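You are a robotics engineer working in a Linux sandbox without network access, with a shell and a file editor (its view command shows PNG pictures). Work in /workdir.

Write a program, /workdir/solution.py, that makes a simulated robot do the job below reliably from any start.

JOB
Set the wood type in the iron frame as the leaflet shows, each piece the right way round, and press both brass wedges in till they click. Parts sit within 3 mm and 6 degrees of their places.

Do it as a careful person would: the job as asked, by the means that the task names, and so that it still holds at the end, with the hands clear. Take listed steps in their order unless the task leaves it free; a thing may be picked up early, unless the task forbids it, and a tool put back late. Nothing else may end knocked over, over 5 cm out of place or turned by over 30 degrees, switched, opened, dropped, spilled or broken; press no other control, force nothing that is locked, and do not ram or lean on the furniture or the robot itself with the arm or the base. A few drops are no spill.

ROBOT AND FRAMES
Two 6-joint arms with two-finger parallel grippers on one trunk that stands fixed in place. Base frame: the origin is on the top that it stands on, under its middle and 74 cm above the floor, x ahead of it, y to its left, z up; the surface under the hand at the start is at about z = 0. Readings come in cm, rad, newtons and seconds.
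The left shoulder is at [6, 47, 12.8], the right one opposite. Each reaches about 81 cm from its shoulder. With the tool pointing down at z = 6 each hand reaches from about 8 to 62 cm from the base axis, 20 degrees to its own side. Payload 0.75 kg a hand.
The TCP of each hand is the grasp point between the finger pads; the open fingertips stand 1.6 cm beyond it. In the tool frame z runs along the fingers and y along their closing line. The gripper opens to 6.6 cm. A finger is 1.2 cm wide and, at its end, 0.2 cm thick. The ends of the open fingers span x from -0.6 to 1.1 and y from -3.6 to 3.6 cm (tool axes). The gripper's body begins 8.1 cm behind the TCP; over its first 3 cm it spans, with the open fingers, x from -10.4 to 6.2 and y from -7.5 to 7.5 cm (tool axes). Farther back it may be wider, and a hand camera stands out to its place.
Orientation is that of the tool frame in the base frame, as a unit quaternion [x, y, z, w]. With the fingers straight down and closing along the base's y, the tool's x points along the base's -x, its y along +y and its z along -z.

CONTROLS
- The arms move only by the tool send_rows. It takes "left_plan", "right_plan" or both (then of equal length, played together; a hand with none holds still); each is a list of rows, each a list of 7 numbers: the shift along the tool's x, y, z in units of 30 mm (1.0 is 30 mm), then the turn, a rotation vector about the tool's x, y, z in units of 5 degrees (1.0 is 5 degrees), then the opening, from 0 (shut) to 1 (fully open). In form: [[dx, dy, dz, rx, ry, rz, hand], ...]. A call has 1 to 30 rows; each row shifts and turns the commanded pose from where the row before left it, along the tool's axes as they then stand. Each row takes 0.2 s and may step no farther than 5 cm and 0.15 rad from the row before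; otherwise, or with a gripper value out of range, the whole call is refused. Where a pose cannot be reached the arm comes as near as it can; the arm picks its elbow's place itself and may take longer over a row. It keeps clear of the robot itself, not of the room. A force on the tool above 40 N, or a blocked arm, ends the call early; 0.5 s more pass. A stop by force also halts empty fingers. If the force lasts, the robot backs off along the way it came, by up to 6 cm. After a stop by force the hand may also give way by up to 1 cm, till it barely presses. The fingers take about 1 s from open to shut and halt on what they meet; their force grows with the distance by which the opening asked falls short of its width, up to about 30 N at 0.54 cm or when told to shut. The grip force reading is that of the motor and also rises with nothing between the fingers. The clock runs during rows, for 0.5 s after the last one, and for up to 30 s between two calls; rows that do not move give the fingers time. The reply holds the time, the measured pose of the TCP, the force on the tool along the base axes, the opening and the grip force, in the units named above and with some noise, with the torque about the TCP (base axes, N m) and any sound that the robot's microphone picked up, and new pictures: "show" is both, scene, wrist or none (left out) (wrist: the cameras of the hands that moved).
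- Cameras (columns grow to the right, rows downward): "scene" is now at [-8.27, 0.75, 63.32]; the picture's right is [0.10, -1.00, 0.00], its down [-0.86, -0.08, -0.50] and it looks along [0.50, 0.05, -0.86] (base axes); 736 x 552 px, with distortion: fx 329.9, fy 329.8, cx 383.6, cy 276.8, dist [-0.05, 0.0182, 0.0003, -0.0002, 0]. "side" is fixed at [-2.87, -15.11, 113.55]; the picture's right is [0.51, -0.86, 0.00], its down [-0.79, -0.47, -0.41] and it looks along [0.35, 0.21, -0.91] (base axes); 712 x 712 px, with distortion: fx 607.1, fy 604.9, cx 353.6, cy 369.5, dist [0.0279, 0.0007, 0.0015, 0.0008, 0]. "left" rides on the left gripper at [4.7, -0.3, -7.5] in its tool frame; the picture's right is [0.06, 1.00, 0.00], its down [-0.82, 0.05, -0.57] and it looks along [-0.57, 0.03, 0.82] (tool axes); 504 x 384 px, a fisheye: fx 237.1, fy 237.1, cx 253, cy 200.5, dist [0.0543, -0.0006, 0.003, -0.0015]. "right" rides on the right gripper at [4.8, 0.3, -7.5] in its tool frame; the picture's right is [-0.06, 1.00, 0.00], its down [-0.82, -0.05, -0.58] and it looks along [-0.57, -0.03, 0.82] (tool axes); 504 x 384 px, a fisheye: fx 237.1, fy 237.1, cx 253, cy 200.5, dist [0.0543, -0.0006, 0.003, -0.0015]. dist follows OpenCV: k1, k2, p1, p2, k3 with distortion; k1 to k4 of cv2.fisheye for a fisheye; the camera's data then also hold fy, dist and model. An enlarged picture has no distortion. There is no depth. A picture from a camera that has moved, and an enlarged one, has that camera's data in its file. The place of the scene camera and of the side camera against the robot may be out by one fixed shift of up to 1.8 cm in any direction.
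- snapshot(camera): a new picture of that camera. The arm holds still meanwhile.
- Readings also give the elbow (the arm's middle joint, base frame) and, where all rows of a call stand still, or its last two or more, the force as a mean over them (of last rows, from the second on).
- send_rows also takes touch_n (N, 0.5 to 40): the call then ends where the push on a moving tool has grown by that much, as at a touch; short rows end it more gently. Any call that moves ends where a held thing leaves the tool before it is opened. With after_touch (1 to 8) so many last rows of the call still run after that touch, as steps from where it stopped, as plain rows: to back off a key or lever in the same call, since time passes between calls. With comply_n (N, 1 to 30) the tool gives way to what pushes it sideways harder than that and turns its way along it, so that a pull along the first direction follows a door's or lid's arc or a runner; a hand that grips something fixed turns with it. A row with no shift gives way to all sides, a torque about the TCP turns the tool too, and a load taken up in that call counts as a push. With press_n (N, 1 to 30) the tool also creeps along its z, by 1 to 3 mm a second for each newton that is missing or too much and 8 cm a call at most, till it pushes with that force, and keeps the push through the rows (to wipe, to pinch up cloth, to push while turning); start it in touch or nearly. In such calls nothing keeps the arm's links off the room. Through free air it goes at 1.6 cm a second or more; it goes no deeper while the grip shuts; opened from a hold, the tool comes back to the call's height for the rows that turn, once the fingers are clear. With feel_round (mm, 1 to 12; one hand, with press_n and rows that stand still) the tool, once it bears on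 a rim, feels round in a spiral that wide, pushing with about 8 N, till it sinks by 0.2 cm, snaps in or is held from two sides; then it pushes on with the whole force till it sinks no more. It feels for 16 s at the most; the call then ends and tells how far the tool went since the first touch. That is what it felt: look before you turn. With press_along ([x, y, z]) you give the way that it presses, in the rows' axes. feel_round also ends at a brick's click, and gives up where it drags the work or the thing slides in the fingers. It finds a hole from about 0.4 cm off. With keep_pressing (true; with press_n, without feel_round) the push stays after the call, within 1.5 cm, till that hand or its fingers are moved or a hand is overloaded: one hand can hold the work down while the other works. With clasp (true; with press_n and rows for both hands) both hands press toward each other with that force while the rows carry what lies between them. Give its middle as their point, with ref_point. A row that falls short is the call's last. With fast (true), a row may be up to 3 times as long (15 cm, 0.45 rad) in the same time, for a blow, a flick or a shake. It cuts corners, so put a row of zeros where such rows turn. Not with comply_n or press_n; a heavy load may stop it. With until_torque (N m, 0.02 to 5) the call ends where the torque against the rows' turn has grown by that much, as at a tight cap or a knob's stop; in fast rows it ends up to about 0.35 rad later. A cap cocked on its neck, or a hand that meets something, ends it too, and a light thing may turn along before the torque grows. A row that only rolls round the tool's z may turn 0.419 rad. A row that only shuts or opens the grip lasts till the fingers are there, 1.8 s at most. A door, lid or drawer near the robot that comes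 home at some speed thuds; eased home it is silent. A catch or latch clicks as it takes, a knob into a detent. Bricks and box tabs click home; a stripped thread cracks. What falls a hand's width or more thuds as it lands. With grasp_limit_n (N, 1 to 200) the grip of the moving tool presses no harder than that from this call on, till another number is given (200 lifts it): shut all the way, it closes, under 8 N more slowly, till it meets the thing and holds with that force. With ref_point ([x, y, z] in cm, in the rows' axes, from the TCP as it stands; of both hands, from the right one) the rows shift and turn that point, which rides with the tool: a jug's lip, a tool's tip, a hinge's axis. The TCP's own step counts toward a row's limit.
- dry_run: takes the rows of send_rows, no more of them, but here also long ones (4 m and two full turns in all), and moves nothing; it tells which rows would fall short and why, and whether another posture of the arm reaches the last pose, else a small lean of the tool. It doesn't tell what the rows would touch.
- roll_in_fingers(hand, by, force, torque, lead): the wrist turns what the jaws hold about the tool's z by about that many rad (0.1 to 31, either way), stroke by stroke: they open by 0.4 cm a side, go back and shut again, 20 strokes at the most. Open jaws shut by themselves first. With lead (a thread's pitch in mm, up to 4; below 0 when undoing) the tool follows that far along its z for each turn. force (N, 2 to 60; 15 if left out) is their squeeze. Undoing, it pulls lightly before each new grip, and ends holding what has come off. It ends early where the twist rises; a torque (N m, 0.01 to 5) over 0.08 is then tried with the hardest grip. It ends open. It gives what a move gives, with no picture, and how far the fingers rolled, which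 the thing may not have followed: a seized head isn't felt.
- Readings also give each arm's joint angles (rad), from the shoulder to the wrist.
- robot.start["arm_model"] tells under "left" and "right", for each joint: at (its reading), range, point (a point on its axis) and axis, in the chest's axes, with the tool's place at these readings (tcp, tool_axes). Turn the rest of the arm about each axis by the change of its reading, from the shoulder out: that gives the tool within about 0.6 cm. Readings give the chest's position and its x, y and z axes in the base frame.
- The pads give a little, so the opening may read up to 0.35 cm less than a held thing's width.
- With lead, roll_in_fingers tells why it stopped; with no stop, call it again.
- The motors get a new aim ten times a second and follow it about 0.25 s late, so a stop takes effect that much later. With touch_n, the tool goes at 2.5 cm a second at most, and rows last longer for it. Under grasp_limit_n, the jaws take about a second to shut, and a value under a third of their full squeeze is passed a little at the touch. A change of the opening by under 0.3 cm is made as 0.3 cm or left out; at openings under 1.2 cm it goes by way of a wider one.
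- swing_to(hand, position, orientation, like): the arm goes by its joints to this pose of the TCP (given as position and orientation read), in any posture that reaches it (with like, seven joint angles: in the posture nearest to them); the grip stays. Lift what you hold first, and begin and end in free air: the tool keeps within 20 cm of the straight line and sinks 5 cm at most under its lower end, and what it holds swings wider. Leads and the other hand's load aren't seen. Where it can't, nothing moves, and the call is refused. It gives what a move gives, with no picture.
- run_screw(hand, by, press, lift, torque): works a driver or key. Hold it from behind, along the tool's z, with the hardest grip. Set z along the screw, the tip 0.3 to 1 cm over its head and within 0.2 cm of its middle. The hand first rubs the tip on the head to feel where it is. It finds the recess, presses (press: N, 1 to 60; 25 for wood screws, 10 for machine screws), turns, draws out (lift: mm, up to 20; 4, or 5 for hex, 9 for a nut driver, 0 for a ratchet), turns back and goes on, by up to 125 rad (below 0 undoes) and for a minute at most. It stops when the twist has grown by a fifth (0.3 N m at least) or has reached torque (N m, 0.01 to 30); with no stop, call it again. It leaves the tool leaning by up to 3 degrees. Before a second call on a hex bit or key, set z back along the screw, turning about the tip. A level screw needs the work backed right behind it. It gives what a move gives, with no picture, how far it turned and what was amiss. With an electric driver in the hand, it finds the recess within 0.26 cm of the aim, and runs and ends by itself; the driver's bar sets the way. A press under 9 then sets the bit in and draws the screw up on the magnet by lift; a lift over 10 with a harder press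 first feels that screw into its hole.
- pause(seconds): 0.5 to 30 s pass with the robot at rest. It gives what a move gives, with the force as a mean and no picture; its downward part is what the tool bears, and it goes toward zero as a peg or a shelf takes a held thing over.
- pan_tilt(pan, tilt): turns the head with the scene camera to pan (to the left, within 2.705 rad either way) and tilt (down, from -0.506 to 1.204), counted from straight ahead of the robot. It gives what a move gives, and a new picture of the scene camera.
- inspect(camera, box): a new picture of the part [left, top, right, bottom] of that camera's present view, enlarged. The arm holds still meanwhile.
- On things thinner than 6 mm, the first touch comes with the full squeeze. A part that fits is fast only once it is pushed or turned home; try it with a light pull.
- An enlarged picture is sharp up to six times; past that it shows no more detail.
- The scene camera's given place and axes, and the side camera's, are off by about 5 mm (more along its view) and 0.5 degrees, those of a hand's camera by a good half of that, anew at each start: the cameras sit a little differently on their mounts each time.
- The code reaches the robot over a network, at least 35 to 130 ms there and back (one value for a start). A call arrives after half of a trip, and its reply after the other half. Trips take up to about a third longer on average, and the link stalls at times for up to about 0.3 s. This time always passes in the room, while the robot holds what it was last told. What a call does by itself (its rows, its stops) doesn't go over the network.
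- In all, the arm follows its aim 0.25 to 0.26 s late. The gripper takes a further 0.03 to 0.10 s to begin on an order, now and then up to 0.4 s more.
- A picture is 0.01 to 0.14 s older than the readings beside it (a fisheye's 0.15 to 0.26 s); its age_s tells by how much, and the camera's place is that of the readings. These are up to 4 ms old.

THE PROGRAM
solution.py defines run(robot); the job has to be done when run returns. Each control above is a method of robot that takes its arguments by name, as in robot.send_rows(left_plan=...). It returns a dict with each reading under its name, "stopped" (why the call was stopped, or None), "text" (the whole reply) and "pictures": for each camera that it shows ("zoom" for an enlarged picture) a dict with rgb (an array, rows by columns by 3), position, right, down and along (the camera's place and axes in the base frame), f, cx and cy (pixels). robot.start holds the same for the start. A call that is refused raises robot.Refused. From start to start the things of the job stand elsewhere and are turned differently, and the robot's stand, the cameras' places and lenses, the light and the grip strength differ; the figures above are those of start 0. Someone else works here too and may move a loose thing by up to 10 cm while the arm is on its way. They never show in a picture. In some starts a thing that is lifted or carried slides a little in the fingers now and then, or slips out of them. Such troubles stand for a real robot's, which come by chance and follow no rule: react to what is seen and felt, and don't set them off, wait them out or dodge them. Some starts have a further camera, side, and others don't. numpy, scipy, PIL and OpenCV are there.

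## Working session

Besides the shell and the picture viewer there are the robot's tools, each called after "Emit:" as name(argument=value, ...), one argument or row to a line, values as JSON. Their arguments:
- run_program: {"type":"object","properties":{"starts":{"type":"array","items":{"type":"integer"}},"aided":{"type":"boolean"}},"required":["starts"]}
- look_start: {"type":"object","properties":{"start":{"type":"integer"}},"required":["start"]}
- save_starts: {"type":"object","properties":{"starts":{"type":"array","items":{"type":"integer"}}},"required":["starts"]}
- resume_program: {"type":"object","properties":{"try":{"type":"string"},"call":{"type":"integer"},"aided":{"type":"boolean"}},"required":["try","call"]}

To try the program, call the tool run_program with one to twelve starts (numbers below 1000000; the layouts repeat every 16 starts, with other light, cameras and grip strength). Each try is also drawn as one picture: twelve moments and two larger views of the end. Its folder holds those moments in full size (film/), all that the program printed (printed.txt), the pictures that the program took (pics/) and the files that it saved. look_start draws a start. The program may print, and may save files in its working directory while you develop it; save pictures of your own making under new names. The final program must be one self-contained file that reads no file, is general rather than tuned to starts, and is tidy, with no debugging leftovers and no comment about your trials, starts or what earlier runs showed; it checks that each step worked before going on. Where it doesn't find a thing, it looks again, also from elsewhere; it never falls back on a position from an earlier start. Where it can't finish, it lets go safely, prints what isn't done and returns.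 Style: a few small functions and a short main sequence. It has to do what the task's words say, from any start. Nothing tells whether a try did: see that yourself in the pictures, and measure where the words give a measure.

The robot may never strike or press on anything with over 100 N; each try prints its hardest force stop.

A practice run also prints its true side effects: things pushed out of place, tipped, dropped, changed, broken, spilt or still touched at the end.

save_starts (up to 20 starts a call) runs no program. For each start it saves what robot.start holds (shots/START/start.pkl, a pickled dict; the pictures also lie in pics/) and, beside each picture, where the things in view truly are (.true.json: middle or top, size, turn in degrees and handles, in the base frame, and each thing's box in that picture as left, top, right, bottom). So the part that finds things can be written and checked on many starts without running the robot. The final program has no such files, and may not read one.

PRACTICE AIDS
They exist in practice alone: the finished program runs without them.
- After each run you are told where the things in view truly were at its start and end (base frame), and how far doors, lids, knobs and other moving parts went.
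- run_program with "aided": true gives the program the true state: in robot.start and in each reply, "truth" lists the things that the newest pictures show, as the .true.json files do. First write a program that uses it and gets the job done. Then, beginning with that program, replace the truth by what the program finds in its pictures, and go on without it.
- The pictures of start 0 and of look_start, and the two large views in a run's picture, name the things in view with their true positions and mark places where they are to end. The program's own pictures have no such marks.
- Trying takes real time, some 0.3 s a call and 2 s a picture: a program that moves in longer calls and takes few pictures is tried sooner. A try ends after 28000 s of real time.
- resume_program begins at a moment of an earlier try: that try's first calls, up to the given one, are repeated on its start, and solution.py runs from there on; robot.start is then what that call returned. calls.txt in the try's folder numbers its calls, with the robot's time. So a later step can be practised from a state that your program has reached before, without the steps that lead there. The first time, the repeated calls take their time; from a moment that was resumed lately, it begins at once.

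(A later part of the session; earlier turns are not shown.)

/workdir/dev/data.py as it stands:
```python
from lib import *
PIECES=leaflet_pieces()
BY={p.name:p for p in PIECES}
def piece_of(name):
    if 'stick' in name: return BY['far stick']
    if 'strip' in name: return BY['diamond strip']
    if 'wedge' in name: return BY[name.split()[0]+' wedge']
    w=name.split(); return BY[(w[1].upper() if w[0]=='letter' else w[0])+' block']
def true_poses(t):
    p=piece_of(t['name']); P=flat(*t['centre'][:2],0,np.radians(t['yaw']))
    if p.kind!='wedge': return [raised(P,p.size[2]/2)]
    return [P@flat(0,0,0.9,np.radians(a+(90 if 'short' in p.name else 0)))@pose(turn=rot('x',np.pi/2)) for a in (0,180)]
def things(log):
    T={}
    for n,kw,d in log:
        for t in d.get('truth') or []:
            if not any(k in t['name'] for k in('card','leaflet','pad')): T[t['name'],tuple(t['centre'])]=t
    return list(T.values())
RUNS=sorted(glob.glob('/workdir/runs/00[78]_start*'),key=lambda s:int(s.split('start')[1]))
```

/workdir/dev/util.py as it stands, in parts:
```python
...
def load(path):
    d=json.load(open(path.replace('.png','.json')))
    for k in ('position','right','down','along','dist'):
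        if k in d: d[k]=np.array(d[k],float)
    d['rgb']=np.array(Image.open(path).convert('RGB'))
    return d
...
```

```bash
cd /workdir && cat src/e_finding.py; cat dev/tr.sh
```

```text
# ---------------------------------------------------------------- finding things on the table

# Typical looks of the materials against the mat: red over green, green over blue, and brightness.
LOOKS = {TABLE: [(0, 0, 0), (0.02, 0.01, -0.7)], STONE: [(0.18, 0.1, 0.35)], IRON: [(0.16, 0.04, -0.7)],
         WOOD: [(0.28, 0.28, -0.7), (0.35, 0.37, -0.2), (0.41, 0.47, 0), (0.33, 0.36, 0.4)],
         DARK_WOOD: [(0.33, 0.17, -0.85), (0.42, 0.25, -0.65), (0.49, 0.33, -0.45)],
         BLUE_INK: [(0.15, -0.16, -0.67)], RED_INK: [(1.2, 0.03, -0.4), (0.8, 0.12, -0.3)],
         BRASS: [(0.27, 0.8, -0.7), (0.43, 1.07, -0.4), (0.3, 0.65, 0.5)],
         GLARE: [(0.18, 0.32, 0.2), (0.12, 0.23, 0.35), (0.15, 0.3, 0.65)]}
# What it counts when a material (row) is expected and another (column) is seen.
AGREEMENT = np.array([[0, 0, 0, 0, 0, 0, 0, 0, 0],
                      [-1, 1, -0.5, 0, 0, 0, 0, 0, 0.3],
                      [-1, -1, 1, 0, 0, 0.5, 0, 0, -1],
                      [-1, -0.7, -0.6, 1, 0.6, -0.4, -0.4, -0.2, 1],
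                      [-1, -1, -0.6, 0.3, 1, -0.5, -0.5, -0.5, -0.5],
                      [-1, -1, 0, -0.4, -0.2, 1, -0.5, -0.5, -0.5],
                      [-1, -1, -1, -0.4, -0.2, -0.5, 1, -0.5, -0.5],
                      [-1, -0.1, -0.6, 0, -0.5, -0.5, -0.5, 1, 0.9]], np.float32)
UPRIGHT = np.eye(3)
ON_SIDE = [rot('x', np.pi / 2), rot('x', -np.pi / 2)]
ON_FLANK = [rot('y', np.pi / 2), rot('y', -np.pi / 2)]
UPSIDE_DOWN = rot('x', np.pi)
USUAL_RESTS = dict(block=[UPRIGHT], strip=[UPRIGHT], stick=[UPRIGHT], wedge=[ON_SIDE[0], UPRIGHT])
OTHER_RESTS = dict(block=[*ON_SIDE, *ON_FLANK, UPSIDE_DOWN], strip=[ON_SIDE[0], UPSIDE_DOWN], stick=[ON_SIDE[0]],
                   wedge=[ON_FLANK[0], UPSIDE_DOWN])


def hues(tones):
    return np.stack([tones[..., 0] - tones[..., 1], tones[..., 1] - tones[..., 2], tones.mean(-1)], -1)


def material_chances(view, pixels):
    """For a 2-d array of pixels, the chance of each material."""
    every = hues(view.tones[::4, ::4]).reshape(-1, 3)
    warmth = every[:, 0] + every[:, 1]
    mat = np.median(every[warmth < np.percentile(warmth, 8) + 0.05], axis=0)
    seen = hues(view.sample(pixels)) - mat
    distances = np.stack([np.min([np.linalg.norm((seen - look) * (1, 1, 0.13), axis=-1) for look in LOOKS[m]], 0)
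                          for m in range(UNKNOWN)], -1)
    chances = np.exp((distances.min(-1, keepdims=True) - distances) / 0.02)
    return chances / chances.sum(-1, keepdims=True)


def resting(piece, rest, x, y, yaw, floor=0.0):
    return pose((x, y, floor + np.abs(rest[2]) @ piece.size / 2), rot('z', yaw) @ rest)


def rest_spread(T, slide, lift, tilt, turn):
    """A `spread` for Fit of a thing that lies flat at pose T."""
    up = np.abs(T[2, :3]).round()
    return np.r_[slide + (lift - slide) * up, tilt + (turn - tilt) * up]


def levelled(T):
    """T turned the least so that one of its axes is plumb."""
    up = np.where(np.abs(T[2, :3]) == np.abs(T[2, :3]).max(), np.sign(T[2, :3]), 0)
    return pose(T[:3, 3], Rotation.from_rotvec(np.cross(T[:3, :3] @ up, (0, 0, 1))).as_matrix() @ T[:3, :3])


def likeliest(view, camera, shape, T, others):
    """The few poses, slid and turned a little from T on a level, at which a view best shows the shape's edges."""
    steps = np.array(list(product(range(-8, 9), range(-8, 9), range(-3, 4))))
    poses = twist(0.1 * np.c_[steps[:, :2], np.zeros((len(steps), 3)), steps[:, 2] / shape.radius])
    poses = inv(camera) @ pose(T[:3, 3]) @ poses @ pose(turn=T[:3, :3])
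    scores = Edges(view, shape, inv(camera) @ T, others).scores(poses, 1.5)
    for _ in range(3):
        best = scores.argmax()
        scores[np.abs(steps - steps[best])[:, :2].max(1) < 2] = -1
        yield poses[best]


def lookalikes(piece, T):
    """The other poses in which a piece would rest with much the same outline as at T."""
    if piece.kind == 'wedge':
        turns = [T[:3, :3] @ rot('x', quarter * np.pi / 2) for quarter in (1, 2, 3)]
    else:
        turns = [] if piece.symmetric and abs(T[2, 2]) > 0.5 else [swivelled(T, np.pi)[:3, :3]]
    return [raised(pose(T[:3, 3], turn), (np.abs(turn[2]) - np.abs(T[2, :3])) @ piece.size / 2) for turn in turns]


def fit_resting(view, camera, piece, poses, others=(), doubt=None, lift=0.03):
    """Fit a piece that lies flat near one of some poses; a lookalike is taken if it fits better by `doubt`."""
    def best_fit(near):
        starts = [inv(camera) @ near[0]] + [P for T in near for P in likeliest(view, camera, piece.shape, T, others)]
        spread = rest_spread(near[0], 0.3, lift, 0.003, 0.1)
        fits = [Fit(view, piece.shape, T, spread, others, reaches=(4, 3, 2, 2)) for T in starts]
        return max(fits, key=lambda fit: fit.merit + 0.1 * piece.long * fit.ends)

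    best = best_fit(poses)
    if doubt is not None:
        rivals = [best_fit(near) for near in zip(*(lookalikes(piece, T) for T in poses))]
        trace('      merits', piece.name, best.merit, *[fit.merit for fit in rivals])  #D
        best = max([best] + rivals, key=lambda fit: fit.merit + doubt * (fit is best))
    return levelled(camera @ best.pose), best


def fit_askew(view, camera, piece, T, chart, others):
    """Fit a piece that may lie tilted, propped on something, near pose T."""
    along = np.array([0, 0.07, -0.07] if piece.long else [0, 0.2, -0.2, 0.4, -0.4])
    level = np.flatnonzero(np.abs(T[2, :3]) < 0.7)
    fits = []
    for axis, tilt, height in [(axis, *more) for axis in level
                               for more in product(along if axis else 1.5 * along, (0, -0.6, 0.6))]:
        start = chart.match(piece.shape, [raised(T, height) @ pose(turn=rot('xyz'[axis], tilt))])[2]
        fits.append(Fit(view, piece.shape, inv(camera) @ start, [0.3] * 3 + [0.1, *[0.4 / piece.size[0]] * 2], others))
    best = max(fits, key=lambda fit: fit.merit)
    return camera @ best.pose, best


class Chart:
    """What a view shows of the table between two corners, laid out flat at `scale` cells a centimetre."""

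    def __init__(self, view, camera, low, high, scale, level=1.0):
        self.eye, self.low, self.scale, self.level = camera[:3, 3], np.array(low, float), scale, level
        xs, ys = (np.arange(a, b, 1 / scale) for a, b in zip(low, high))
        self.places = np.stack(np.meshgrid(xs, ys, [level]), -1)[:, :, 0]
        points = apply(inv(camera), self.places)
        pixels = view.project(points)
        self.seen = view.shows(pixels, 1) & (points[..., 2] > 0)
        self.seen &= np.isinf(cast(view.fingers, unit(points.reshape(-1, 3)))[0]).reshape(self.seen.shape)
        self.chances = (material_chances(view, pixels) * self.seen[..., None]).astype(np.float32)

    def paint(self, shape, T):
        """A picture of the shape's materials, and the cell of its corner."""
        outlines = []
        for solid in shape.solids if apply(inv(T), self.eye)[2] > shape.middle[2] else shape.solids[::-1]:
            way = apply(T, solid.corners) - self.eye
            places = self.eye[:2] + way[:, :2] * (self.level - self.eye[2]) / np.minimum(way[:, 2:], -0.5)
            sixteenths = ((places - self.low) * self.scale * 16).astype(np.int32)
            outlines.append((cv2.convexHull(sixteenths)[:, 0], solid.material))
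        corners = np.vstack([outline for outline, _ in outlines]) // 16
        corner, size = corners.min(0), np.ptp(corners, axis=0) + 2
        picture = np.zeros(size[::-1] * 3, np.uint8)
        for outline, material in outlines:
            cv2.fillConvexPoly(picture, (outline - 16 * corner) * 3 + 16, material, shift=4)
        return picture[1::3, 1::3], corner

    def compare(self, bodies):
        """For each cell, how far off the first of some bodies is, and how well its material agrees with the view."""
        rays = unit(self.places.reshape(-1, 3) - self.eye)
        depth, material, _ = cast([(shape, pose(-self.eye) @ T) for shape, T in bodies], rays)
        return depth.reshape(self.seen.shape), (AGREEMENT[material].reshape(self.chances.shape) * self.chances).sum(-1)

    def blank(self, bodies):
        """Blank out what known bodies account for."""
        depth, agreement = self.compare(bodies)
        covered, cell = np.isfinite(depth), np.ones((3, 3))
        odd = cv2.morphologyEx((covered & (agreement < 0.25)).astype(np.uint8), cv2.MORPH_OPEN, cell)
        self.chances[cv2.dilate(covered.astype(np.uint8), cell) > odd] = 0
        return self

    def match(self, shape, poses):
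        """Slide the shape over the chart in each pose; the best area of agreement, its share of the shape, the pose."""
        gains, best = self.chances @ AGREEMENT.T, (0.0, 0.0, poses[0])
        for T in poses:
            picture, corner = self.paint(shape, T)
            if (np.array(picture.shape) > self.seen.shape).any():
                continue
            total = sum(cv2.matchTemplate(gains[..., m].copy(), (picture == m).astype(np.float32), cv2.TM_CCORR)
                        for m in {solid.material for solid in shape.solids})
            _, gain, _, at = cv2.minMaxLoc(total)
            if gain / self.scale ** 2 > best[0]:
                under = self.chances[at[1]:at[1] + picture.shape[0], at[0]:at[0] + picture.shape[1]][picture > 0]
                share = gain / max(under.sum(), 0.65 * len(under))
                best = gain / self.scale ** 2, share, pose((*((at - corner) / self.scale), 0)) @ T
        return best

    def match_piece(self, piece, rests, floor=0.0):
        """`match` for a piece at any turn, done once more near the best find."""
        x, y = self.places.mean((0, 1))[:2]
        step = np.radians(3 if piece.long else 12)
        poses = [resting(piece, rest, x, y, yaw, floor) for rest in rests
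                 for yaw in np.arange(0, np.pi if piece.symmetric and abs(rest[2, 2]) > 0.5 else 2 * np.pi, step)]
        T = self.match(piece.shape, poses)[2]
        return self.match(piece.shape, [swivelled(T, part * step) for part in np.linspace(-0.5, 0.5, 5)])

    def coloured_area(self):
        return self.chances[..., WOOD:].sum() / self.scale ** 2

    def blobs(self):
        """The corners of each patch that has the colours of pieces, and how much of its rim is mat."""
        coloured = (self.chances[..., WOOD:].sum(-1) > 0.5).astype(np.uint8)
        count, labels = cv2.connectedComponents(cv2.morphologyEx(coloured, cv2.MORPH_CLOSE, np.ones((3, 3))))
        for patch in (labels == k for k in range(1, count)):
            rim = (cv2.dilate(patch.astype(np.uint8), np.ones((7, 7))) > 0) & ~patch
            if 3 < patch.sum() / self.scale ** 2 < 250 and self.seen[rim].all():
                places = self.places[patch][:, :2]
                yield places.min(0), places.max(0), self.chances[rim][:, TABLE].mean()
#!/bin/bash
# usage: tr.sh RUN FROM TO
grep -v -e match -e route -e settle -e "  check " -e merits /workdir/runs/$1/trace.txt | awk -v a=$2 -v b=$3 '{n=substr($1,2)+0; if(n>=a&&n<=b)print}' | cut -c1-${4:-190}
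```

```bash
cd /workdir && ls runs/031_start151 && sed -n 440,540p runs/031_start151/calls.txt | cut -c1-200 | grep -n -i -e heard -e click -e snap | head; dev/tr.sh 031_start151 455 535 200 | head -60
```

```text
calls.txt
film
film.png
keep.pkl
log.pkl
pics
printed.txt
solution.py
states.pkl
trace.txt
6:445 940.3 s snapshot
12:451 967.3 s snapshot
25:464 1008.0 s snapshot
31:470 1022.2 s snapshot
43:482 1054.7 s snapshot
45:484 1056.8 s snapshot
55:494 1075.8 s snapshot
58:497 1086.5 s snapshot
94:533 1170.6 s snapshot
[455 978] press 21 [ 0.24 -5.32  2.31] [-3.3  4.3 22.8] ['', '', 'snap']
[456 980]    TRUE long brass wedge [30.0, 5.0, 3.1] 90.00 tilt 0 true-believed [-1.45 -1.28 -0.  ]
[458 982] MOVE short wedge right final 2.13 5.00 50.00 40.00
[464 1008] piece short wedge 0.96 111 0.92 [ 21.98 -21.93   0.9 ] [ 0.03  0.23 -0.  ]
[470 1022] piece short wedge 1.00 100 1.00 [ 21.95 -21.95   0.88] [-0.03 -0.02 -0.02]
[476 1029] gripped short wedge 3.31 3.40 [-0.13 -0.06 -0.06  0.26 -0.03 -0.27]
[482 1055] held short wedge 0.78 125 [-0.01  0.1   0.27  0.11 -0.01  0.12]
[484 1057] held short wedge 0.89 143 [0.01 0.08 0.17 0.05 0.08 0.31]
[484 1057] frame right 0.81 161 [-0.01 -0.1  -0.05  0.15 -0.01  0.15]
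[487 1060] touch [-0.07 -0.31 -0.11] [-0.08  0.01  0.81] aim [ 0.   -0.09  0.74] [1.7 0.2 1.5] 1.71
[487 1060]    TRUE short brass wedge [35.0, -5.8, 4.4] -90.00 tilt 20 true-believed [-1.5  -1.31 -0.11]
[488 1062] touch [ 0.37 -0.24  0.67] [-0.2   0.39  0.83] aim [0.   0.71 0.74] [-11.5  -8.6   3.8] 1.68
[488 1062]    TRUE short brass wedge [35.4, -5.7, 4.4] -89.00 tilt 20 true-believed [-1.48 -1.3  -0.13]
[490 1071] touch [ 0.08 -0.16 -0.07] [-0.03  0.1   0.15] aim [0.   0.3  0.25] [ 3.   4.1 -4.4] 1.89
[490 1071]    TRUE short brass wedge [35.1, -5.9, 3.7] -90.00 tilt 1 true-believed [-1.45 -1.3  -0.15]
[491 1072] touch [-0.03 -0.06 -0.02] [-0.16  0.07  0.03] aim [ 0.   0.1 -0.1] [0.5 0.4 4.6] 1.89
[491 1072]    TRUE short brass wedge [35.1, -5.8, 3.5] -90.00 tilt 1 true-believed [-1.41 -1.27 -0.23]
[494 1076] piece short wedge 0.82 49 0.70 [36.39 -7.34  3.1 ] [ 0.02 -0.13  0.  ]
[494 1076] in frame short wedge [   0.09    0.04    0.     -0.      0.   -178.67]
[494 1076]    TRUE short brass wedge [35.1, -5.9, 3.2] -90.00 tilt 0 true-believed [-1.44 -1.3   0.1 ]
[497 1086] frame right 0.54 48 [ 0.03 -0.01 -0.05 -0.12  0.55  0.12]
[499 1091] press 6 [10.69 -0.18  2.32] [-0.3  0.6  8.5] ['']
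[500 1094] press 14 [10.5  -0.14  2.26] [ 0.7  0.8 16.5] ['', '']
[501 1097] press 21 [10.17  0.02  2.21] [-0.8  0.4 23.6] ['', '', '']
[502 1100] press 28 [9.59 0.18 2.06] [-2.  -0.9 28.5] ['', '', '', '']
[503 1102]    TRUE short brass wedge [35.1, -5.9, 3.1] -90.00 tilt 0 true-believed [-1.44 -1.3  -0.  ]
[509 1110] press 6 [10.8  -0.26  2.27] [1.5 3.4 7. ] ['']
[510 1113] press 14 [10.71 -0.2   2.26] [-3.6 -4.8 17.8] ['', '']
[511 1116] press 21 [10.6  -0.12  2.27] [-3.3 -4.3 21.4] ['', '', '']
[512 1119] press 28 [10.3   0.06  2.26] [-5.4 -8.2 30. ] ['', '', '', '']
[513 1120]    TRUE short brass wedge [35.1, -5.9, 3.1] -90.00 tilt 0 true-believed [-1.44 -1.3  -0.  ]
[518 1127] press 6 [11.12 -0.5   2.26] [2.3 3.1 6.5] ['']
[519 1130] press 14 [11.09 -0.49  2.25] [-0.2 -0.3 17. ] ['', '']
[520 1133] press 21 [10.96 -0.37  2.25] [-1.9 -1.4 23.8] ['', '', '']
[521 1136] press 28 [10.8  -0.25  2.24] [-3.3 -5.3 29.8] ['', '', '', '']
[522 1138]    TRUE short brass wedge [35.1, -5.9, 3.1] -90.00 tilt 0 true-believed [-1.44 -1.3  -0.  ]
[524 1140] TROUBLE the short wedge did not click
[527 1149] scene 0 0.82
[528 1149] check 0.74 370
[529 1156] scene 0 0.85
[530 1156] check 0.77 371
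[533 1171] frame right 0.51 52 [ 0.02 -0.06 -0.03 -0.02  0.33  0.09]
[535 1176] press 6 [10.72 -0.17  2.26] [ 0.1 -1.3  9.5] ['']
```

```bash
cd /workdir && cat runs/031_start113/printed.txt | cut -c1-200; grep -n TROUBLE runs/031_start113/trace.txt | cut -c1-200
```

```text
Looking again, because the right arm was stopped: stopped in row 15 (right hand): the held thing left the tool; the commanded pose is now the measured one.
Looking again, because the long wedge was not seen in its place.
Looking again, because the long wedge did not click.
Looking again, because the long wedge did not click.
Looking again, because the long wedge did not click.
Looking again, because the right arm was stopped: stopped in row 4 (right hand): the held thing left the tool; the commanded pose is now the measured one.
Looking again, because the right arm was stopped: stopped in row 5 (right hand): the held thing left the tool; the commanded pose is now the measured one.
Looking again, because the long wedge did not click.
Not done: the long wedge is not in its place.
Not done: the short wedge is not in its place.
530:[465 992] TROUBLE the right arm was stopped: stopped in row 15 (right hand): the held thing left the tool; the commanded pose is now the measured one
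623:[512 1096] TROUBLE the long wedge was not seen in its place
704:[549 1186] TROUBLE the long wedge did not click
784:[583 1268] TROUBLE the long wedge did not click
903:[647 1421] TROUBLE the long wedge did not click
974:[670 1497] TROUBLE the right arm was stopped: stopped in row 4 (right hand): the held thing left the tool; the commanded pose is now the measured one
1051:[702 1597] TROUBLE the right arm was stopped: stopped in row 5 (right hand): the held thing left the tool; the commanded pose is now the measured one
1168:[777 1755] TROUBLE the long wedge did not click
```

```bash
cd /workdir && python - <<'E'
import pickle
L=pickle.load(open('runs/031_start151/log.pkl','rb'))
print(type(L),len(L))
for i,e in enumerate(L):
    s=str(e)
    if i in (484,485,486,487,488,489,490,491,492,493,498,499,500,501,502,503):
        r=e[-1] if isinstance(e,(list,tuple)) else e
        print(i, type(e), [k for k in e][:3] if isinstance(e,dict) else str(e[0]))
        break
e=L[490]
print(str(e)[:1800])
E
sed -n 486,504p runs/031_start151/calls.txt | cut -c1-200
```

```text
<class 'list'> 633
484 <class 'tuple'> snapshot
('send_rows', {'right_plan': [[np.float64(-0.004401495824390682), np.float64(-0.007411046102843007), np.float64(0.0024857468068647157), np.float64(-0.07943961871915083), np.float64(-0.00945436932113787), np.float64(-0.07226750908297083), 0.0], [np.float64(-0.004055341843928269), np.float64(-0.006956095436829439), np.float64(0.002266878790543103), np.float64(-0.0739654150882486), np.float64(-0.00926860290501587), np.float64(-0.06768235635084842), 0.0], [np.float64(-0.003696653292905324), np.float64(-0.006452656203412251), np.float64(0.0020463010881333807), np.float64(-0.06810062313676754), np.float64(-0.008933575283849894), np.float64(-0.0626646050631135), 0.0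], [np.float64(-0.003327662191479508), np.float64(-0.005903880960564341), np.float64(0.0018252167818625746), np.float64(-0.061881508408027336), np.float64(-0.008452414077204979), np.float64(-0.05724163250004218), 0.0], [np.float64(-0.00295038361796592), np.float64(-0.005313342608801008), np.float64(0.0016045796288643999), np.float64(-0.05534511391098363), np.float64(-0.007831237504322745), np.float64(-0.051444424693995315), 0.0], [np.float64(-0.002566601001811423), np.float64(-0.004684995556930953), np.float64(0.0013850962795724324), np.float64(-0.04852894045338772), np.float64(-0.007079016587846706), np.float64(-0.04530744500912377), 0.0], [np.float64(-0.0021778613206135944), np.float64(-0.004023133989375556), np.float64(0.0011672356027402724), np.float64(-0.041470688007734666), np.float64(-0.0062073784620782675), np.float64(-0.03886844405807874), 0.0], [np.float64(-0.0017854801554402222), np.float64(-0.0033323482162614937), np.float64(0.0009512445937704209), np.float64(-0.03420806121267411), np.float64(-0.005230357290907415), np.float64(-0.032168206450818256), 0.0], [np.float64(-0.0013905562113289232), np.float64(
486 1058.9 s send_rows
487 1060.3 s send_rows
488 1061.7 s send_rows
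489 1068.3 s send_rows
490 1071.3 s send_rows
491 1072.5 s send_rows
492 1073.7 s send_rows
493 1075.7 s send_rows
494 1075.8 s snapshot
495 1082.6 s send_rows
496 1086.4 s send_rows
497 1086.5 s snapshot
498 1088.4 s send_rows
499 1091.4 s send_rows
500 1094.3 s send_rows
501 1097.3 s send_rows
502 1100.4 s send_rows
503 1101.8 s send_rows
504 1102.6 s swing_to
```

```bash
cd /workdir && dev/tr.sh 031_start113 440 590 170 | grep -v -e scene -e "] check"
```

```text
[441 923] frame right 0.44 54 [ 0.03 -0.01 -0.   -0.16 -0.08  0.19]
[444 929] pushed [9.99 0.14 1.5 ] [10.  -0.2  1.2] [-6.3 -8.4  3.5] -0.01
[446 932]    TRUE heart type block [30.1, -18.7, 3.2] -90.00 tilt 0 true-believed [ 1.24 -0.74  0.05]
[446 932]    TRUE letter t type block [30.1, -16.4, 3.2] -90.00 tilt 0 true-believed [ 1.25 -0.72  0.05]
[446 932]    TRUE letter h type block [30.1, -13.9, 3.2] -90.00 tilt 0 true-believed [ 1.27 -0.69  0.05]
[446 932]    TRUE letter a type block [30.1, -11.1, 3.2] -90.00 tilt 0 true-believed [ 1.29 -0.66  0.05]
[446 932]    TRUE letter n type block [30.1, -8.2, 3.2] -90.00 tilt 0 true-believed [ 1.26 -0.62  0.05]
[446 932]    TRUE letter k type block [30.1, -5.5, 3.2] -90.00 tilt 0 true-believed [ 1.32 -0.59  0.05]
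[446 932]    TRUE letter s type block [30.1, -2.9, 3.2] -90.00 tilt 0 true-believed [ 1.27 -0.56  0.05]
[446 932]    TRUE star type block [30.1, -0.5, 3.2] -90.00 tilt 0 true-believed [ 1.27 -0.54  0.05]
[450 943] MOVE long wedge right final 2.00 6.60 50.00 40.00
[453 957] piece long wedge 0.97 136 0.94 [ 28.05 -61.85   0.9 ] [ 0.16  0.28 -0.  ]
[460 982] piece long wedge 1.00 124 1.00 [ 28.11 -61.88   0.96] [ 0.06 -0.03  0.06]
[464 988] gripped long wedge 4.95 5.00 [ 0.05  0.07 -0.04 -0.52  0.48 -1.47]
[465 992] TROUBLE the right arm was stopped: stopped in row 15 (right hand): the held thing left the tool; the commanded pose is now the measured one
[479 1030] MOVE long wedge right final 0.58 6.60 0.00 0.00
[482 1044] piece long wedge 0.72 89 0.42 [ 27.39 -62.51   1.1 ] [ 0.35 -0.52  0.  ]
[486 1050] piece long wedge 0.70 87 0.25 [ 27.3  -62.39   1.1 ] [-0.08  0.12 -0.  ]
[492 1057] gripped long wedge 4.95 5.00 [ 0.    0.06  0.18 -0.5  -0.38  1.08]
[497 1073]    slip? 0.54 112 0.53 111
[497 1073] held long wedge 0.54 112 [-0.02  0.11 -0.14 -0.03 -0.12 -0.14]
[500 1076]    slip? 0.53 110 0.53 111
[500 1076] held long wedge 0.53 110 [-0.01  0.13 -0.09 -0.01 -0.11 -0.17]
[500 1076] frame right 0.72 104 [ 0.02 -0.01  0.11 -0.3   0.04 -0.03]
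[505 1082] touch [ 0.22  0.44 -0.04] [-0.34  0.17  1.22] aim [-0.21  0.    0.77] [-0.5 -0.6  9.4] 1.90
[505 1082]    TRUE long brass wedge [24.4, -9.7, 4.8] 90.00 tilt 64 true-believed [ 1.24 -1.36 -0.12]
[506 1083] touch [0.4  0.88 0.34] [0.19 0.04 1.2 ] aim [0.59 0.   0.77] [4.7 8.8 2.8] 1.93
[506 1083]    TRUE long brass wedge [24.3, -10.2, 4.8] 91.00 tilt 65 true-believed [ 1.21 -1.34 -0.1 ]
[508 1092] touch [ 0.2   0.65 -0.18] [0.04 0.23 0.66] aim [0.3  0.   0.25] [-3.6 -7.8  4.5] 1.73
[508 1092]    TRUE long brass wedge [24.4, -10.0, 4.3] 90.00 tilt 68 true-believed [ 1.16 -1.43 -0.06]
[509 1093] touch [ 0.53  0.65 -0.39] [0.06 0.47 0.44] aim [ 0.1 -0.  -0.1] [ 1.8 -0.3 11.4] 1.73
[509 1093]    TRUE long brass wedge [24.5, -10.0, 4.2] 90.00 tilt 77 true-believed [ 1.14 -1.57  0.06]
[512 1096] piece long wedge 0.19 12 0.50 [26.07 -8.96  3.1 ] [ 0.02 -0.11 -0.  ]
[512 1096] in frame long wedge [ 0.06  0.47  0.    0.    0.   -0.39]
[512 1096]    TRUE long brass wedge [24.9, -10.0, 3.7] 90.00 tilt 118 true-believed [ 1.14 -1.17  0.6 ]
[512 1096] TROUBLE the long wedge was not seen in its place
[524 1135] frame right 0.80 132 [-0.07 -0.07  0.06  0.22  0.21  0.11]
[526 1140] press 6 [-0.1  -5.4   2.65] [ 0.6 -1.2  8.7] ['']
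[527 1143] press 14 [-0.13 -5.36  2.62] [ 0.8 -0.7 16.8] ['', '']
[528 1146] press 21 [-0.15 -5.35  2.6 ] [-1.4 -5.2 23.2] ['', '', '']
[529 1149] press 28 [-0.16 -5.35  2.59] [-2.8 -7.8 30.7] ['', '', '', '']
[530 1150]    TRUE long brass wedge [24.9, -10.0, 3.7] 90.00 tilt 119 true-believed [ 1.14 -1.01  0.6 ]
[535 1157] press 6 [-0.5  -5.08  2.65] [ 0.6 -0.6  6.2] ['']
[536 1160] press 14 [-0.5  -5.05  2.62] [-0.1 -1.4 17.9] ['', '']
[537 1163] press 21 [-0.67 -3.91  1.48] [ 4.7  2.1 23.5] ['', '', '']
[538 1166] press 28 [-0.7  -3.91  1.47] [ 2.4 -2.4 30.7] ['', '', '', '']
[539 1168]    TRUE long brass wedge [24.7, -10.1, 4.0] 90.00 tilt 119 true-believed [ 1.24 -1.21  0.9 ]
[543 1174] press 6 [ 0.36 -5.61  2.67] [-1.8 -2.4  9.9] ['']
[544 1177] press 14 [ 0.34 -5.59  2.64] [ 0.2 -1.2 16.9] ['', '']
[545 1180] press 21 [ 0.32 -5.57  2.62] [-2.3 -5.7 23.2] ['', '', '']
[546 1183] press 28 [ 0.31 -5.55  2.58] [-2.5 -7.  31.5] ['', '', '', '']
[547 1184]    TRUE long brass wedge [24.9, -10.0, 3.7] 90.00 tilt 118 true-believed [ 1.14 -1.01  0.6 ]
[549 1186] TROUBLE the long wedge did not click
[560 1219] frame right 0.74 126 [-0.07 -0.06  0.06  0.2   0.18  0.08]
[563 1225] press 6 [ 0.06 -5.36  2.64] [1.1 0.6 9.4] ['']
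[564 1228] press 14 [ 0.05 -5.33  2.62] [ 0.2 -2.9 16.4] ['', '']
[565 1231] press 21 [ 0.05 -5.31  2.6 ] [-1.6 -5.5 23. ] ['', '', '']
[566 1234] press 28 [ 0.06 -5.31  2.57] [-4.1 -9.8 32.6] ['', '', '', '']
[567 1235]    TRUE long brass wedge [24.9, -10.0, 3.7] 90.00 tilt 119 true-believed [ 1.22 -1.03  0.6 ]
[570 1240] press 6 [-0.1  -5.34  2.65] [1.7 2.1 9. ] ['']
[571 1243] press 14 [-0.1  -5.32  2.64] [-0.4 -1.7 15.8] ['', '']
[572 1246] press 21 [-0.11 -5.3   2.62] [-2.9 -7.3 24.7] ['', '', '']
[573 1249] press 28 [-0.08 -5.27  2.58] [ -4.  -10.2  31.7] ['', '', '', '']
[574 1250]    TRUE long brass wedge [24.9, -10.0, 3.7] 90.00 tilt 119 true-believed [ 1.22 -1.03  0.6 ]
[577 1255] press 6 [ 0.01 -5.5   2.63] [ 0.5 -1.   9.7] ['']
[578 1258] press 14 [ 0.01 -5.49  2.61] [-0.7 -3.3 17.2] ['', '']
[579 1261] press 21 [-0.   -5.47  2.6 ] [-3.2 -6.9 24. ] ['', '', '']
[580 1264] press 28 [ 0.02 -5.44  2.58] [-3.  -9.9 31.6] ['', '', '', '']
[581 1266]    TRUE long brass wedge [24.9, -10.0, 3.7] 90.00 tilt 118 true-believed [ 1.22 -1.03  0.6 ]
[583 1268] TROUBLE the long wedge did not click
```

```bash
cd /workdir && cat dev/show.py | head -30; ls runs/031_start113/pics | grep png | awk -F_ '{printf "%s_%s ", $1, $2}' | cut -c1-3000
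```

```text
import sys
from util import *
run=sys.argv[1]; ims=[]
for k in sys.argv[2:]:
    for f in sorted(glob.glob(f'/workdir/runs/{run}/pics/{int(k):03d}_*.png')):
        im=np.array(Image.open(f).convert('RGB')); im=cv2.resize(im,(504,384),interpolation=cv2.INTER_AREA)
        cv2.putText(im,k,(5,20),0,0.7,(255,255,0),2); ims.append(im)
save(grid(ims,min(3,len(ims))))
000_left.png 000_right.png 000_scene.png 000_side.png 006_scene.png 007_scene.png 008_zoom.png 009_scene.png 010_zoom.png 011_zoom.png 012_zoom.png 013_zoom.png 014_zoom.png 015_zoom.png 016_zoom.png 017_zoom.png 018_zoom.png 019_zoom.png 021_zoom.png 022_zoom.png 023_zoom.png 027_zoom.png 028_left.png 031_left.png 035_left.png 041_left.png 045_left.png 048_left.png 052_left.png 061_zoom.png 062_right.png 065_right.png 068_right.png 072_right.png 076_right.png 079_right.png 081_right.png 085_right.png 089_right.png 091_right.png 099_right.png 101_right.png 114_right.png 118_right.png 122_right.png 131_right.png 133_right.png 146_right.png 148_right.png 157_right.png 160_right.png 166_right.png 170_right.png 182_right.png 185_right.png 188_right.png 198_right.png 202_right.png 209_right.png 216_left.png 220_left.png 226_left.png 229_left.png 240_left.png 243_left.png 246_left.png 253_left.png 257_left.png 266_left.png 269_left.png 274_left.png 284_left.png 287_left.png 295_left.png 298_left.png 301_left.png 309_left.png 326_right.png 329_right.png 334_right.png 336_right.png 343_right.png 351_left.png 360_left.png 365_left.png 368_left.png 379_left.png 382_left.png 385_left.png 396_left.png 410_right.png 413_right.png 418_right.png 422_right.png 430_right.png 437_left.png 439_left.png 446_left.png 462_right.png 464_right.png 470_right.png 473_right.png 480_right.png 482_right.png 491_right.png 500_scene.png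 501_zoom.png 504_right.png 511_right.png 525_scene.png 526_zoom.png 527_scene.png 528_zoom.png 529_zoom.png 530_scene.png 531_zoom.png 534_right.png 538_right.png 549_right.png 552_right.png 565_right.png 569_scene.png 570_zoom.png 571_scene.png 572_zoom.png 573_scene.png 574_zoom.png 577_right.png 606_scene.png 607_zoom.png 608_scene.png 609_zoom.png 610_scene.png 611_zoom.png 614_right.png 641_scene.png 642_zoom.png 643_scene.png 644_zoom.png 645_scene.png 646_zoom.png 650_right.png 652_right.png 655_right.png 661_right.png 666_right.png 678_right.png 681_right.png 707_scene.png 708_zoom.png 709_scene.png 710_zoom.png 711_scene.png 712_zoom.png 716_right.png 720_right.png 735_scene.png 736_zoom.png 737_scene.png 738_zoom.png 739_scene.png 740_zoom.png 744_right.png 746_right.png 752_right.png 769_scene.png 770_zoom.png 771_scene.png 772_zoom.png 773_scene.png 774_zoom.png 778_right.png 785_right.png 790_right.png 796_right.png 807_right.png 809_right.png 
```

```bash
cd /workdir && cat runs/031_start117/printed.txt | cut -c1-200; grep -n -e TROUBLE -e MOVE runs/031_start117/trace.txt | tail -24 | cut -c1-160; cat dev/overlay.py
```

```text
Looking again, because the right arm was stopped: stopped in row 14 (right hand): the held thing left the tool; the commanded pose is now the measured one.
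Looking again, because the left arm was stopped: stopped in row 7 (left hand): the held thing left the tool; the commanded pose is now the measured one.
Looking again, because the short wedge has been moved too often.
Looking again, because the short wedge has been moved too often.
Looking again, because the short wedge has been moved too often.
Looking again, because the short wedge has been moved too often.
Not done: the short wedge is not in its place.
216:[176 354] MOVE star block left final 0.03 5.80 0.00 0.00
241:[199 400] MOVE S block left final 0.02 5.80 0.00 0.00
269:[224 434] MOVE K block left final 0.07 5.80 0.00 0.00
294:[247 475] MOVE N block left final 0.01 5.80 0.00 0.00
321:[270 511] MOVE A block left final 0.24 5.80 0.00 0.00
343:[292 563] MOVE H block left final 0.56 5.80 11.00 11.00
369:[316 607] MOVE T block left final 1.09 5.80 22.00 22.00
393:[338 655] MOVE heart block right final 0.95 5.80 11.00 11.00
473:[384 753] MOVE long wedge right final 2.00 6.60 50.00 40.00
509:[423 855] MOVE short wedge right final 2.11 5.00 50.00 40.00
523:[439 895] TROUBLE the right arm was stopped: stopped in row 14 (right hand): the held thing left the tool; the commanded pose is now the measured one
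581:[452 928] MOVE short wedge right [14.  -4.   1.7] 7.85 3.40 38.00 52.00
598:[476 1005] MOVE short wedge left [14.   0.   1.7] 4.22 3.40 0.00 0.00
612:[498 1072] MOVE short wedge left [14.   0.   1.7] 4.20 3.40 0.00 0.00
626:[516 1114] MOVE short wedge left [14.   0.   1.7] 4.20 3.40 0.00 0.00
639:[532 1142] MOVE short wedge left [14.   0.   1.7] 4.20 3.40 0.00 0.00
649:[542 1162] TROUBLE the left arm was stopped: stopped in row 7 (left hand): the held thing left the tool; the commanded pose is now the measured one
719:[559 1192] MOVE short wedge left [14.   0.   1.7] 4.70 3.40 0.00 0.00
739:[586 1250] MOVE short wedge left [14.   0.   1.7] 4.70 3.40 0.00 0.00
751:[600 1279] MOVE short wedge left [14.   0.   1.7] 4.70 3.40 0.00 0.00
762:[614 1308] TROUBLE the short wedge has been moved too often
836:[629 1339] TROUBLE the short wedge has been moved too often
905:[641 1360] TROUBLE the short wedge has been moved too often
974:[653 1382] TROUBLE the short wedge has been moved too often
from data import *
import sys
def overlay(run,calls,scale=2,crop=None):
    log=load_run('/workdir/runs/'+run); K=pickle.load(open('/workdir/runs/'+run+'/keep.pkl','rb')); ims=[]
    for n in calls:
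        view=View(list(log[n][2]['pictures'].values())[0])
        img=cv2.resize(view.rgb,None,fx=scale,fy=scale,interpolation=cv2.INTER_CUBIC)
        for kind in ('held','piece','frame'):
            for e in K.get(kind,[]):
                if e[0]==n:
                    shape=FRAME if kind=='frame' else BY[e[1]].shape
                    E=Edges(view,shape,e[-1])
                    for p in E.pixels[::2]:
                        cv2.circle(img,tuple((((p+.5)*scale-.5)*16).astype(int)),10,(0,255,0) if kind!='frame' else (255,255,0),-1,cv2.LINE_AA,4)
        if crop: img=img[int(crop[1]*scale):int(crop[3]*scale),int(crop[0]*scale):int(crop[2]*scale)].copy()
        cv2.putText(img,str(n),(5,20),0,0.7,(255,0,255),2); ims.append(img)
    return ims
if __name__=='__main__':
    crop=eval(sys.argv[2]); scale=float(sys.argv[3])
    ims=overlay(sys.argv[1],[int(a) for a in sys.argv[4:]],scale,crop)
    save(grid(ims,min(len(ims),max(1,1600//ims[0].shape[1]))))
```

```bash
cd /workdir && dev/tr.sh 031_start117 420 614 150 | grep -v -e scene -e "] check" | head -90
```

```text
[420 852] press 21 [ 0.04 -5.33  2.23] [-3.2 -7.4 21.6] ['', '', 'snap']
[421 854]    TRUE long brass wedge [24.9, 0.0, 3.1] 90.00 tilt 0 true-believed [ 1.38 -0.38 -0.  ]
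[423 855] MOVE short wedge right final 2.11 5.00 50.00 40.00
[426 864] piece short wedge 0.87 101 0.77 [ 42.39 -47.69   0.9 ] [-0.08  0.2  -0.01]
[434 886] piece short wedge 0.78 78 0.54 [ 42.08 -47.87   0.85] [-0.31 -0.18 -0.04]
[438 892] gripped short wedge 3.33 3.40 [-0.03  0.05 -0.05 -0.16 -0.07  0.3 ]
[439 895] TROUBLE the right arm was stopped: stopped in row 14 (right hand): the held thing left the tool; the commanded pose is now the measured one
[452 928] MOVE short wedge right [14.  -4.   1.7] 7.85 3.40 38.00 52.00
[455 949] piece short wedge 0.67 72 0.39 [ 42.73 -54.77   1.1 ] [ 0.02  0.05 -0.  ]
[461 963] piece short wedge 0.64 75 0.47 [ 42.78 -54.72   1.1 ] [ 0.05  0.05 -0.  ]
[463 966] gripped short wedge 1.71 1.80 [ 0.01 -0.    0.1   0.12  0.11  0.31]
[469 992]    slip? 0.65 104 0.66 105
[469 992] held short wedge 0.65 104 [-0.21  0.03 -0.13 -0.05 -0.03  0.39]
[476 1005] MOVE short wedge left [14.   0.   1.7] 4.22 3.40 0.00 0.00
[484 1050] piece short wedge 0.73 90 0.88 [14.35 -3.76  1.67] [0.32 0.28 0.  ]
[486 1054] piece short wedge 0.71 84 0.90 [14.38 -3.73  1.67] [0.03 0.03 0.  ]
[488 1057] gripped short wedge 1.71 1.80 [ 0.08 -0.02  0.03 -0.43  0.01 -0.23]
[491 1061] held short wedge 0.75 88 [-0.   -0.01  0.02  0.07  0.04  0.31]
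[498 1072] MOVE short wedge left [14.   0.   1.7] 4.20 3.40 0.00 0.00
[501 1091] piece short wedge 0.94 101 0.93 [14.03 -0.07  1.6 ] [-0.08 -0.1  -0.  ]
[503 1095] piece short wedge 0.97 105 0.96 [14.01 -0.09  1.59] [-0.02 -0.02 -0.  ]
[505 1098] gripped short wedge 1.71 1.80 [ 0.01  0.09  0.01 -0.15  0.22  0.02]
[508 1101] held short wedge 0.87 94 [ 0.02 -0.   -0.16  0.06 -0.   -0.02]
[516 1114] MOVE short wedge left [14.   0.   1.7] 4.20 3.40 0.00 0.00
[518 1121] piece short wedge 0.90 97 0.91 [14.17  0.1   1.53] [ 0.12  0.14 -0.  ]
[522 1127] piece short wedge 0.98 106 1.00 [14.12  0.02  1.53] [-0.06 -0.07 -0.  ]
[524 1130] gripped short wedge 1.71 1.80 [-0.02 -0.01  0.09  0.28 -0.21 -0.39]
[527 1133] held short wedge 0.83 90 [ 0.01  0.   -0.12  0.11 -0.15  0.22]
[532 1142] MOVE short wedge left [14.   0.   1.7] 4.20 3.40 0.00 0.00
[534 1150] piece short wedge 0.96 104 0.98 [14.17  0.21  1.55] [ 0.11  0.18 -0.  ]
[536 1154] piece short wedge 0.97 105 0.96 [14.15  0.15  1.55] [-0.02 -0.06 -0.  ]
[538 1157] gripped short wedge 1.71 1.80 [ 0.01 -0.04 -0.04  0.19  0.   -0.06]
[541 1160] held short wedge 0.85 92 [ 0.   -0.   -0.12  0.   -0.   -0.05]
[542 1162] TROUBLE the left arm was stopped: stopped in row 7 (left hand): the held thing left the tool; the commanded pose is now the measured one
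[559 1192] MOVE short wedge left [14.   0.   1.7] 4.70 3.40 0.00 0.00
[563 1219] piece short wedge 0.69 88 0.85 [14.07  0.07  1.7 ] [0.05 0.11 0.  ]
[569 1227] piece short wedge 0.70 83 0.90 [14.1   0.08  1.7 ] [0.03 0.01 0.  ]
[575 1234] gripped short wedge 1.71 1.80 [ 0.08  0.05  0.21 -0.55  0.57 -0.4 ]
[578 1237] held short wedge 0.76 90 [ 0.02 -0.    0.07 -0.09 -0.13  0.29]
[586 1250] MOVE short wedge left [14.   0.   1.7] 4.70 3.40 0.00 0.00
[588 1258] piece short wedge 0.69 89 0.85 [14.04 -0.1   1.69] [-0.03 -0.03 -0.  ]
[590 1262] piece short wedge 0.73 87 0.90 [14.08 -0.09  1.69] [0.03 0.02 0.  ]
[592 1265] gripped short wedge 1.71 1.80 [-0.02  0.05  0.01 -0.31  0.3  -0.42]
[595 1268]    slip? 0.69 82 0.51 60
[595 1268] held short wedge 0.69 82 [-0.02  0.    0.03 -0.05 -0.05  0.24]
[600 1279] MOVE short wedge left [14.   0.   1.7] 4.70 3.40 0.00 0.00
[602 1288] piece short wedge 0.74 96 0.84 [13.94 -0.05  1.63] [-0.03  0.08  0.  ]
[604 1292] piece short wedge 0.68 81 0.90 [13.98 -0.04  1.63] [0.05 0.01 0.  ]
[606 1295] gripped short wedge 1.71 1.80 [-0.04 -0.02  0.03 -0.13 -0.12  0.07]
[609 1298] held short wedge 0.81 96 [-0.02 -0.01 -0.02 -0.14 -0.16  0.24]
[614 1308] TROUBLE the short wedge has been moved too often
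```

```bash
cd /workdir/dev && export OMP_NUM_THREADS=1 && python overlay.py 031_start113 "(130,80,390,330)" 2 482 486 497 500 512 2>&1 | tail -3
```

```text
(no output)
```

View /workdir/pics/a.png

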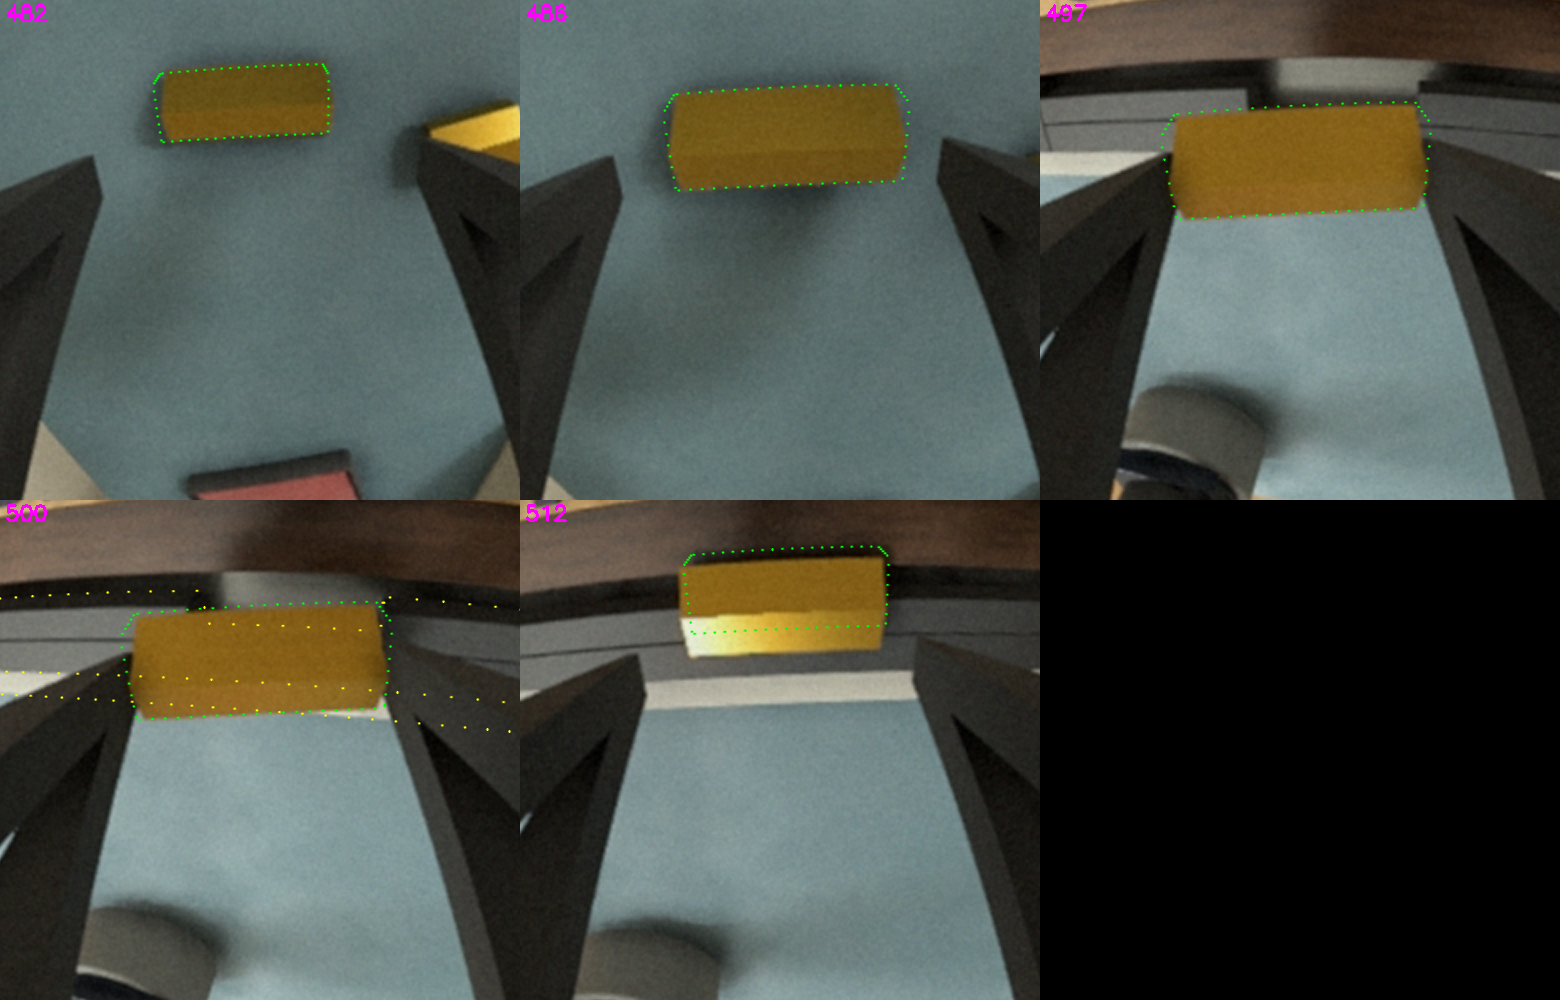

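```bash
cd /workdir && python - <<'E'
import pickle
L=pickle.load(open('runs/031_start151/log.pkl','rb'))
for i,e in enumerate(L):
    r=e[2]
    if isinstance(r,dict) and (r.get('heard') or 'snap' in r.get('text','').replace('snapshot','') or 'click' in r.get('text','')): print(i,e[0],repr(r.get('heard')))
for i in range(497,503):
    print(i,L[i][0],{k:v for k,v in L[i][1].items() if 'plan' not in k}); print('   ',L[i][2].get('text','')[:420].replace('\n',' | '))
E
```

```text
455 send_rows 'snap'
503 send_rows 'snap'
497 snapshot {'camera': 'right'}
    taken
498 send_rows {'show': 'none'}
    t: 1088.4 | left_position: [24.94, 45.37, 34.14] | left_orientation: [-0.042, 0.999, 0.007, 0.009] | left_force: [0.7, -0.8, 0.5] | left_wrist_torque: [-0.01, 0.01, 0.03] | left_width: 0.0 | left_grip_force: 24.4 | left_joint angles: [0.103, -0.489, 0.0, 1.648, -0.019, 1.967, 0.18] | left_elbow: [-2.8, 47.92, 42.09] | right_position: [35.28, -5.6, 6.75] | right_orientation: [-0.034, 0.999, 0.009, 0.003] | right_force: [1.5, 2.0, 3.3] | righ
499 send_rows {'show': 'none', 'press_n': 6, 'press_along': [np.float64(-0.001645804893775441), np.float64(-0.002395239423219573), np.float64(0.9999957770682619)]}
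    t: 1091.4 | left_position: [24.94, 45.37, 34.14] | left_orientation: [-0.042, 0.999, 0.007, 0.009] | left_force: [-0.2, 0.3, 0.2] | left_mean force: [-0.1, 0.23, 0.12] | left_wrist_torque: [0.0, 0.0, -0.01] | left_width: 0.0 | left_grip_force: 24.2 | left_joint angles: [0.103, -0.489, 0.0, 1.648, -0.019, 1.967, 0.18] | left_elbow: [-2.8, 47.92, 42.09] | right_position: [35.32, -5.45, 5.96] | right_orientation: [-0.034, 0.999, 0.012, 0.005
500 send_rows {'show': 'none', 'press_n': 14, 'press_along': [np.float64(-0.001645804893775441), np.float64(-0.002395239423219573), np.float64(0.9999957770682619)]}
    t: 1094.3 | left_position: [24.94, 45.37, 34.14] | left_orientation: [-0.042, 0.999, 0.007, 0.009] | left_force: [-0.9, -0.2, -0.8] | left_mean force: [0.12, -0.1, -0.09] | left_wrist_torque: [0.02, -0.02, 0.0] | left_width: 0.0 | left_grip_force: 23.9 | left_joint angles: [0.103, -0.489, 0.0, 1.648, -0.019, 1.967, 0.18] | left_elbow: [-2.8, 47.92, 42.09] | right_position: [35.35, -5.28, 5.91] | right_orientation: [-0.035, 0.999, 0.017, 0
501 send_rows {'show': 'none', 'press_n': 21, 'press_along': [np.float64(-0.001645804893775441), np.float64(-0.002395239423219573), np.float64(0.9999957770682619)]}
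    t: 1097.3 | left_position: [24.94, 45.37, 34.14] | left_orientation: [-0.042, 0.999, 0.007, 0.009] | left_force: [0.0, -0.2, -0.2] | left_mean force: [-0.04, 0.0, -0.1] | left_wrist_torque: [0.01, -0.01, -0.03] | left_width: 0.0 | left_grip_force: 24.5 | left_joint angles: [0.103, -0.489, 0.0, 1.648, -0.019, 1.967, 0.18] | left_elbow: [-2.8, 47.92, 42.09] | right_position: [35.49, -4.97, 5.87] | right_orientation: [-0.036, 0.999, 0.025, 0
502 send_rows {'show': 'none', 'press_n': 28, 'press_along': [np.float64(-0.001645804893775441), np.float64(-0.002395239423219573), np.float64(0.9999957770682619)]}
    t: 1100.4 | left_position: [24.94, 45.37, 34.14] | left_orientation: [-0.042, 0.999, 0.007, 0.009] | left_force: [0.4, -0.2, -0.7] | left_mean force: [-0.03, -0.08, 0.01] | left_wrist_torque: [0.01, 0.02, 0.01] | left_width: 0.0 | left_grip_force: 24.3 | left_joint angles: [0.103, -0.489, 0.0, 1.648, -0.019, 1.967, 0.18] | left_elbow: [-2.8, 47.92, 42.09] | right_position: [35.62, -4.43, 5.73] | right_orientation: [-0.037, 0.998, 0.037, 0
```

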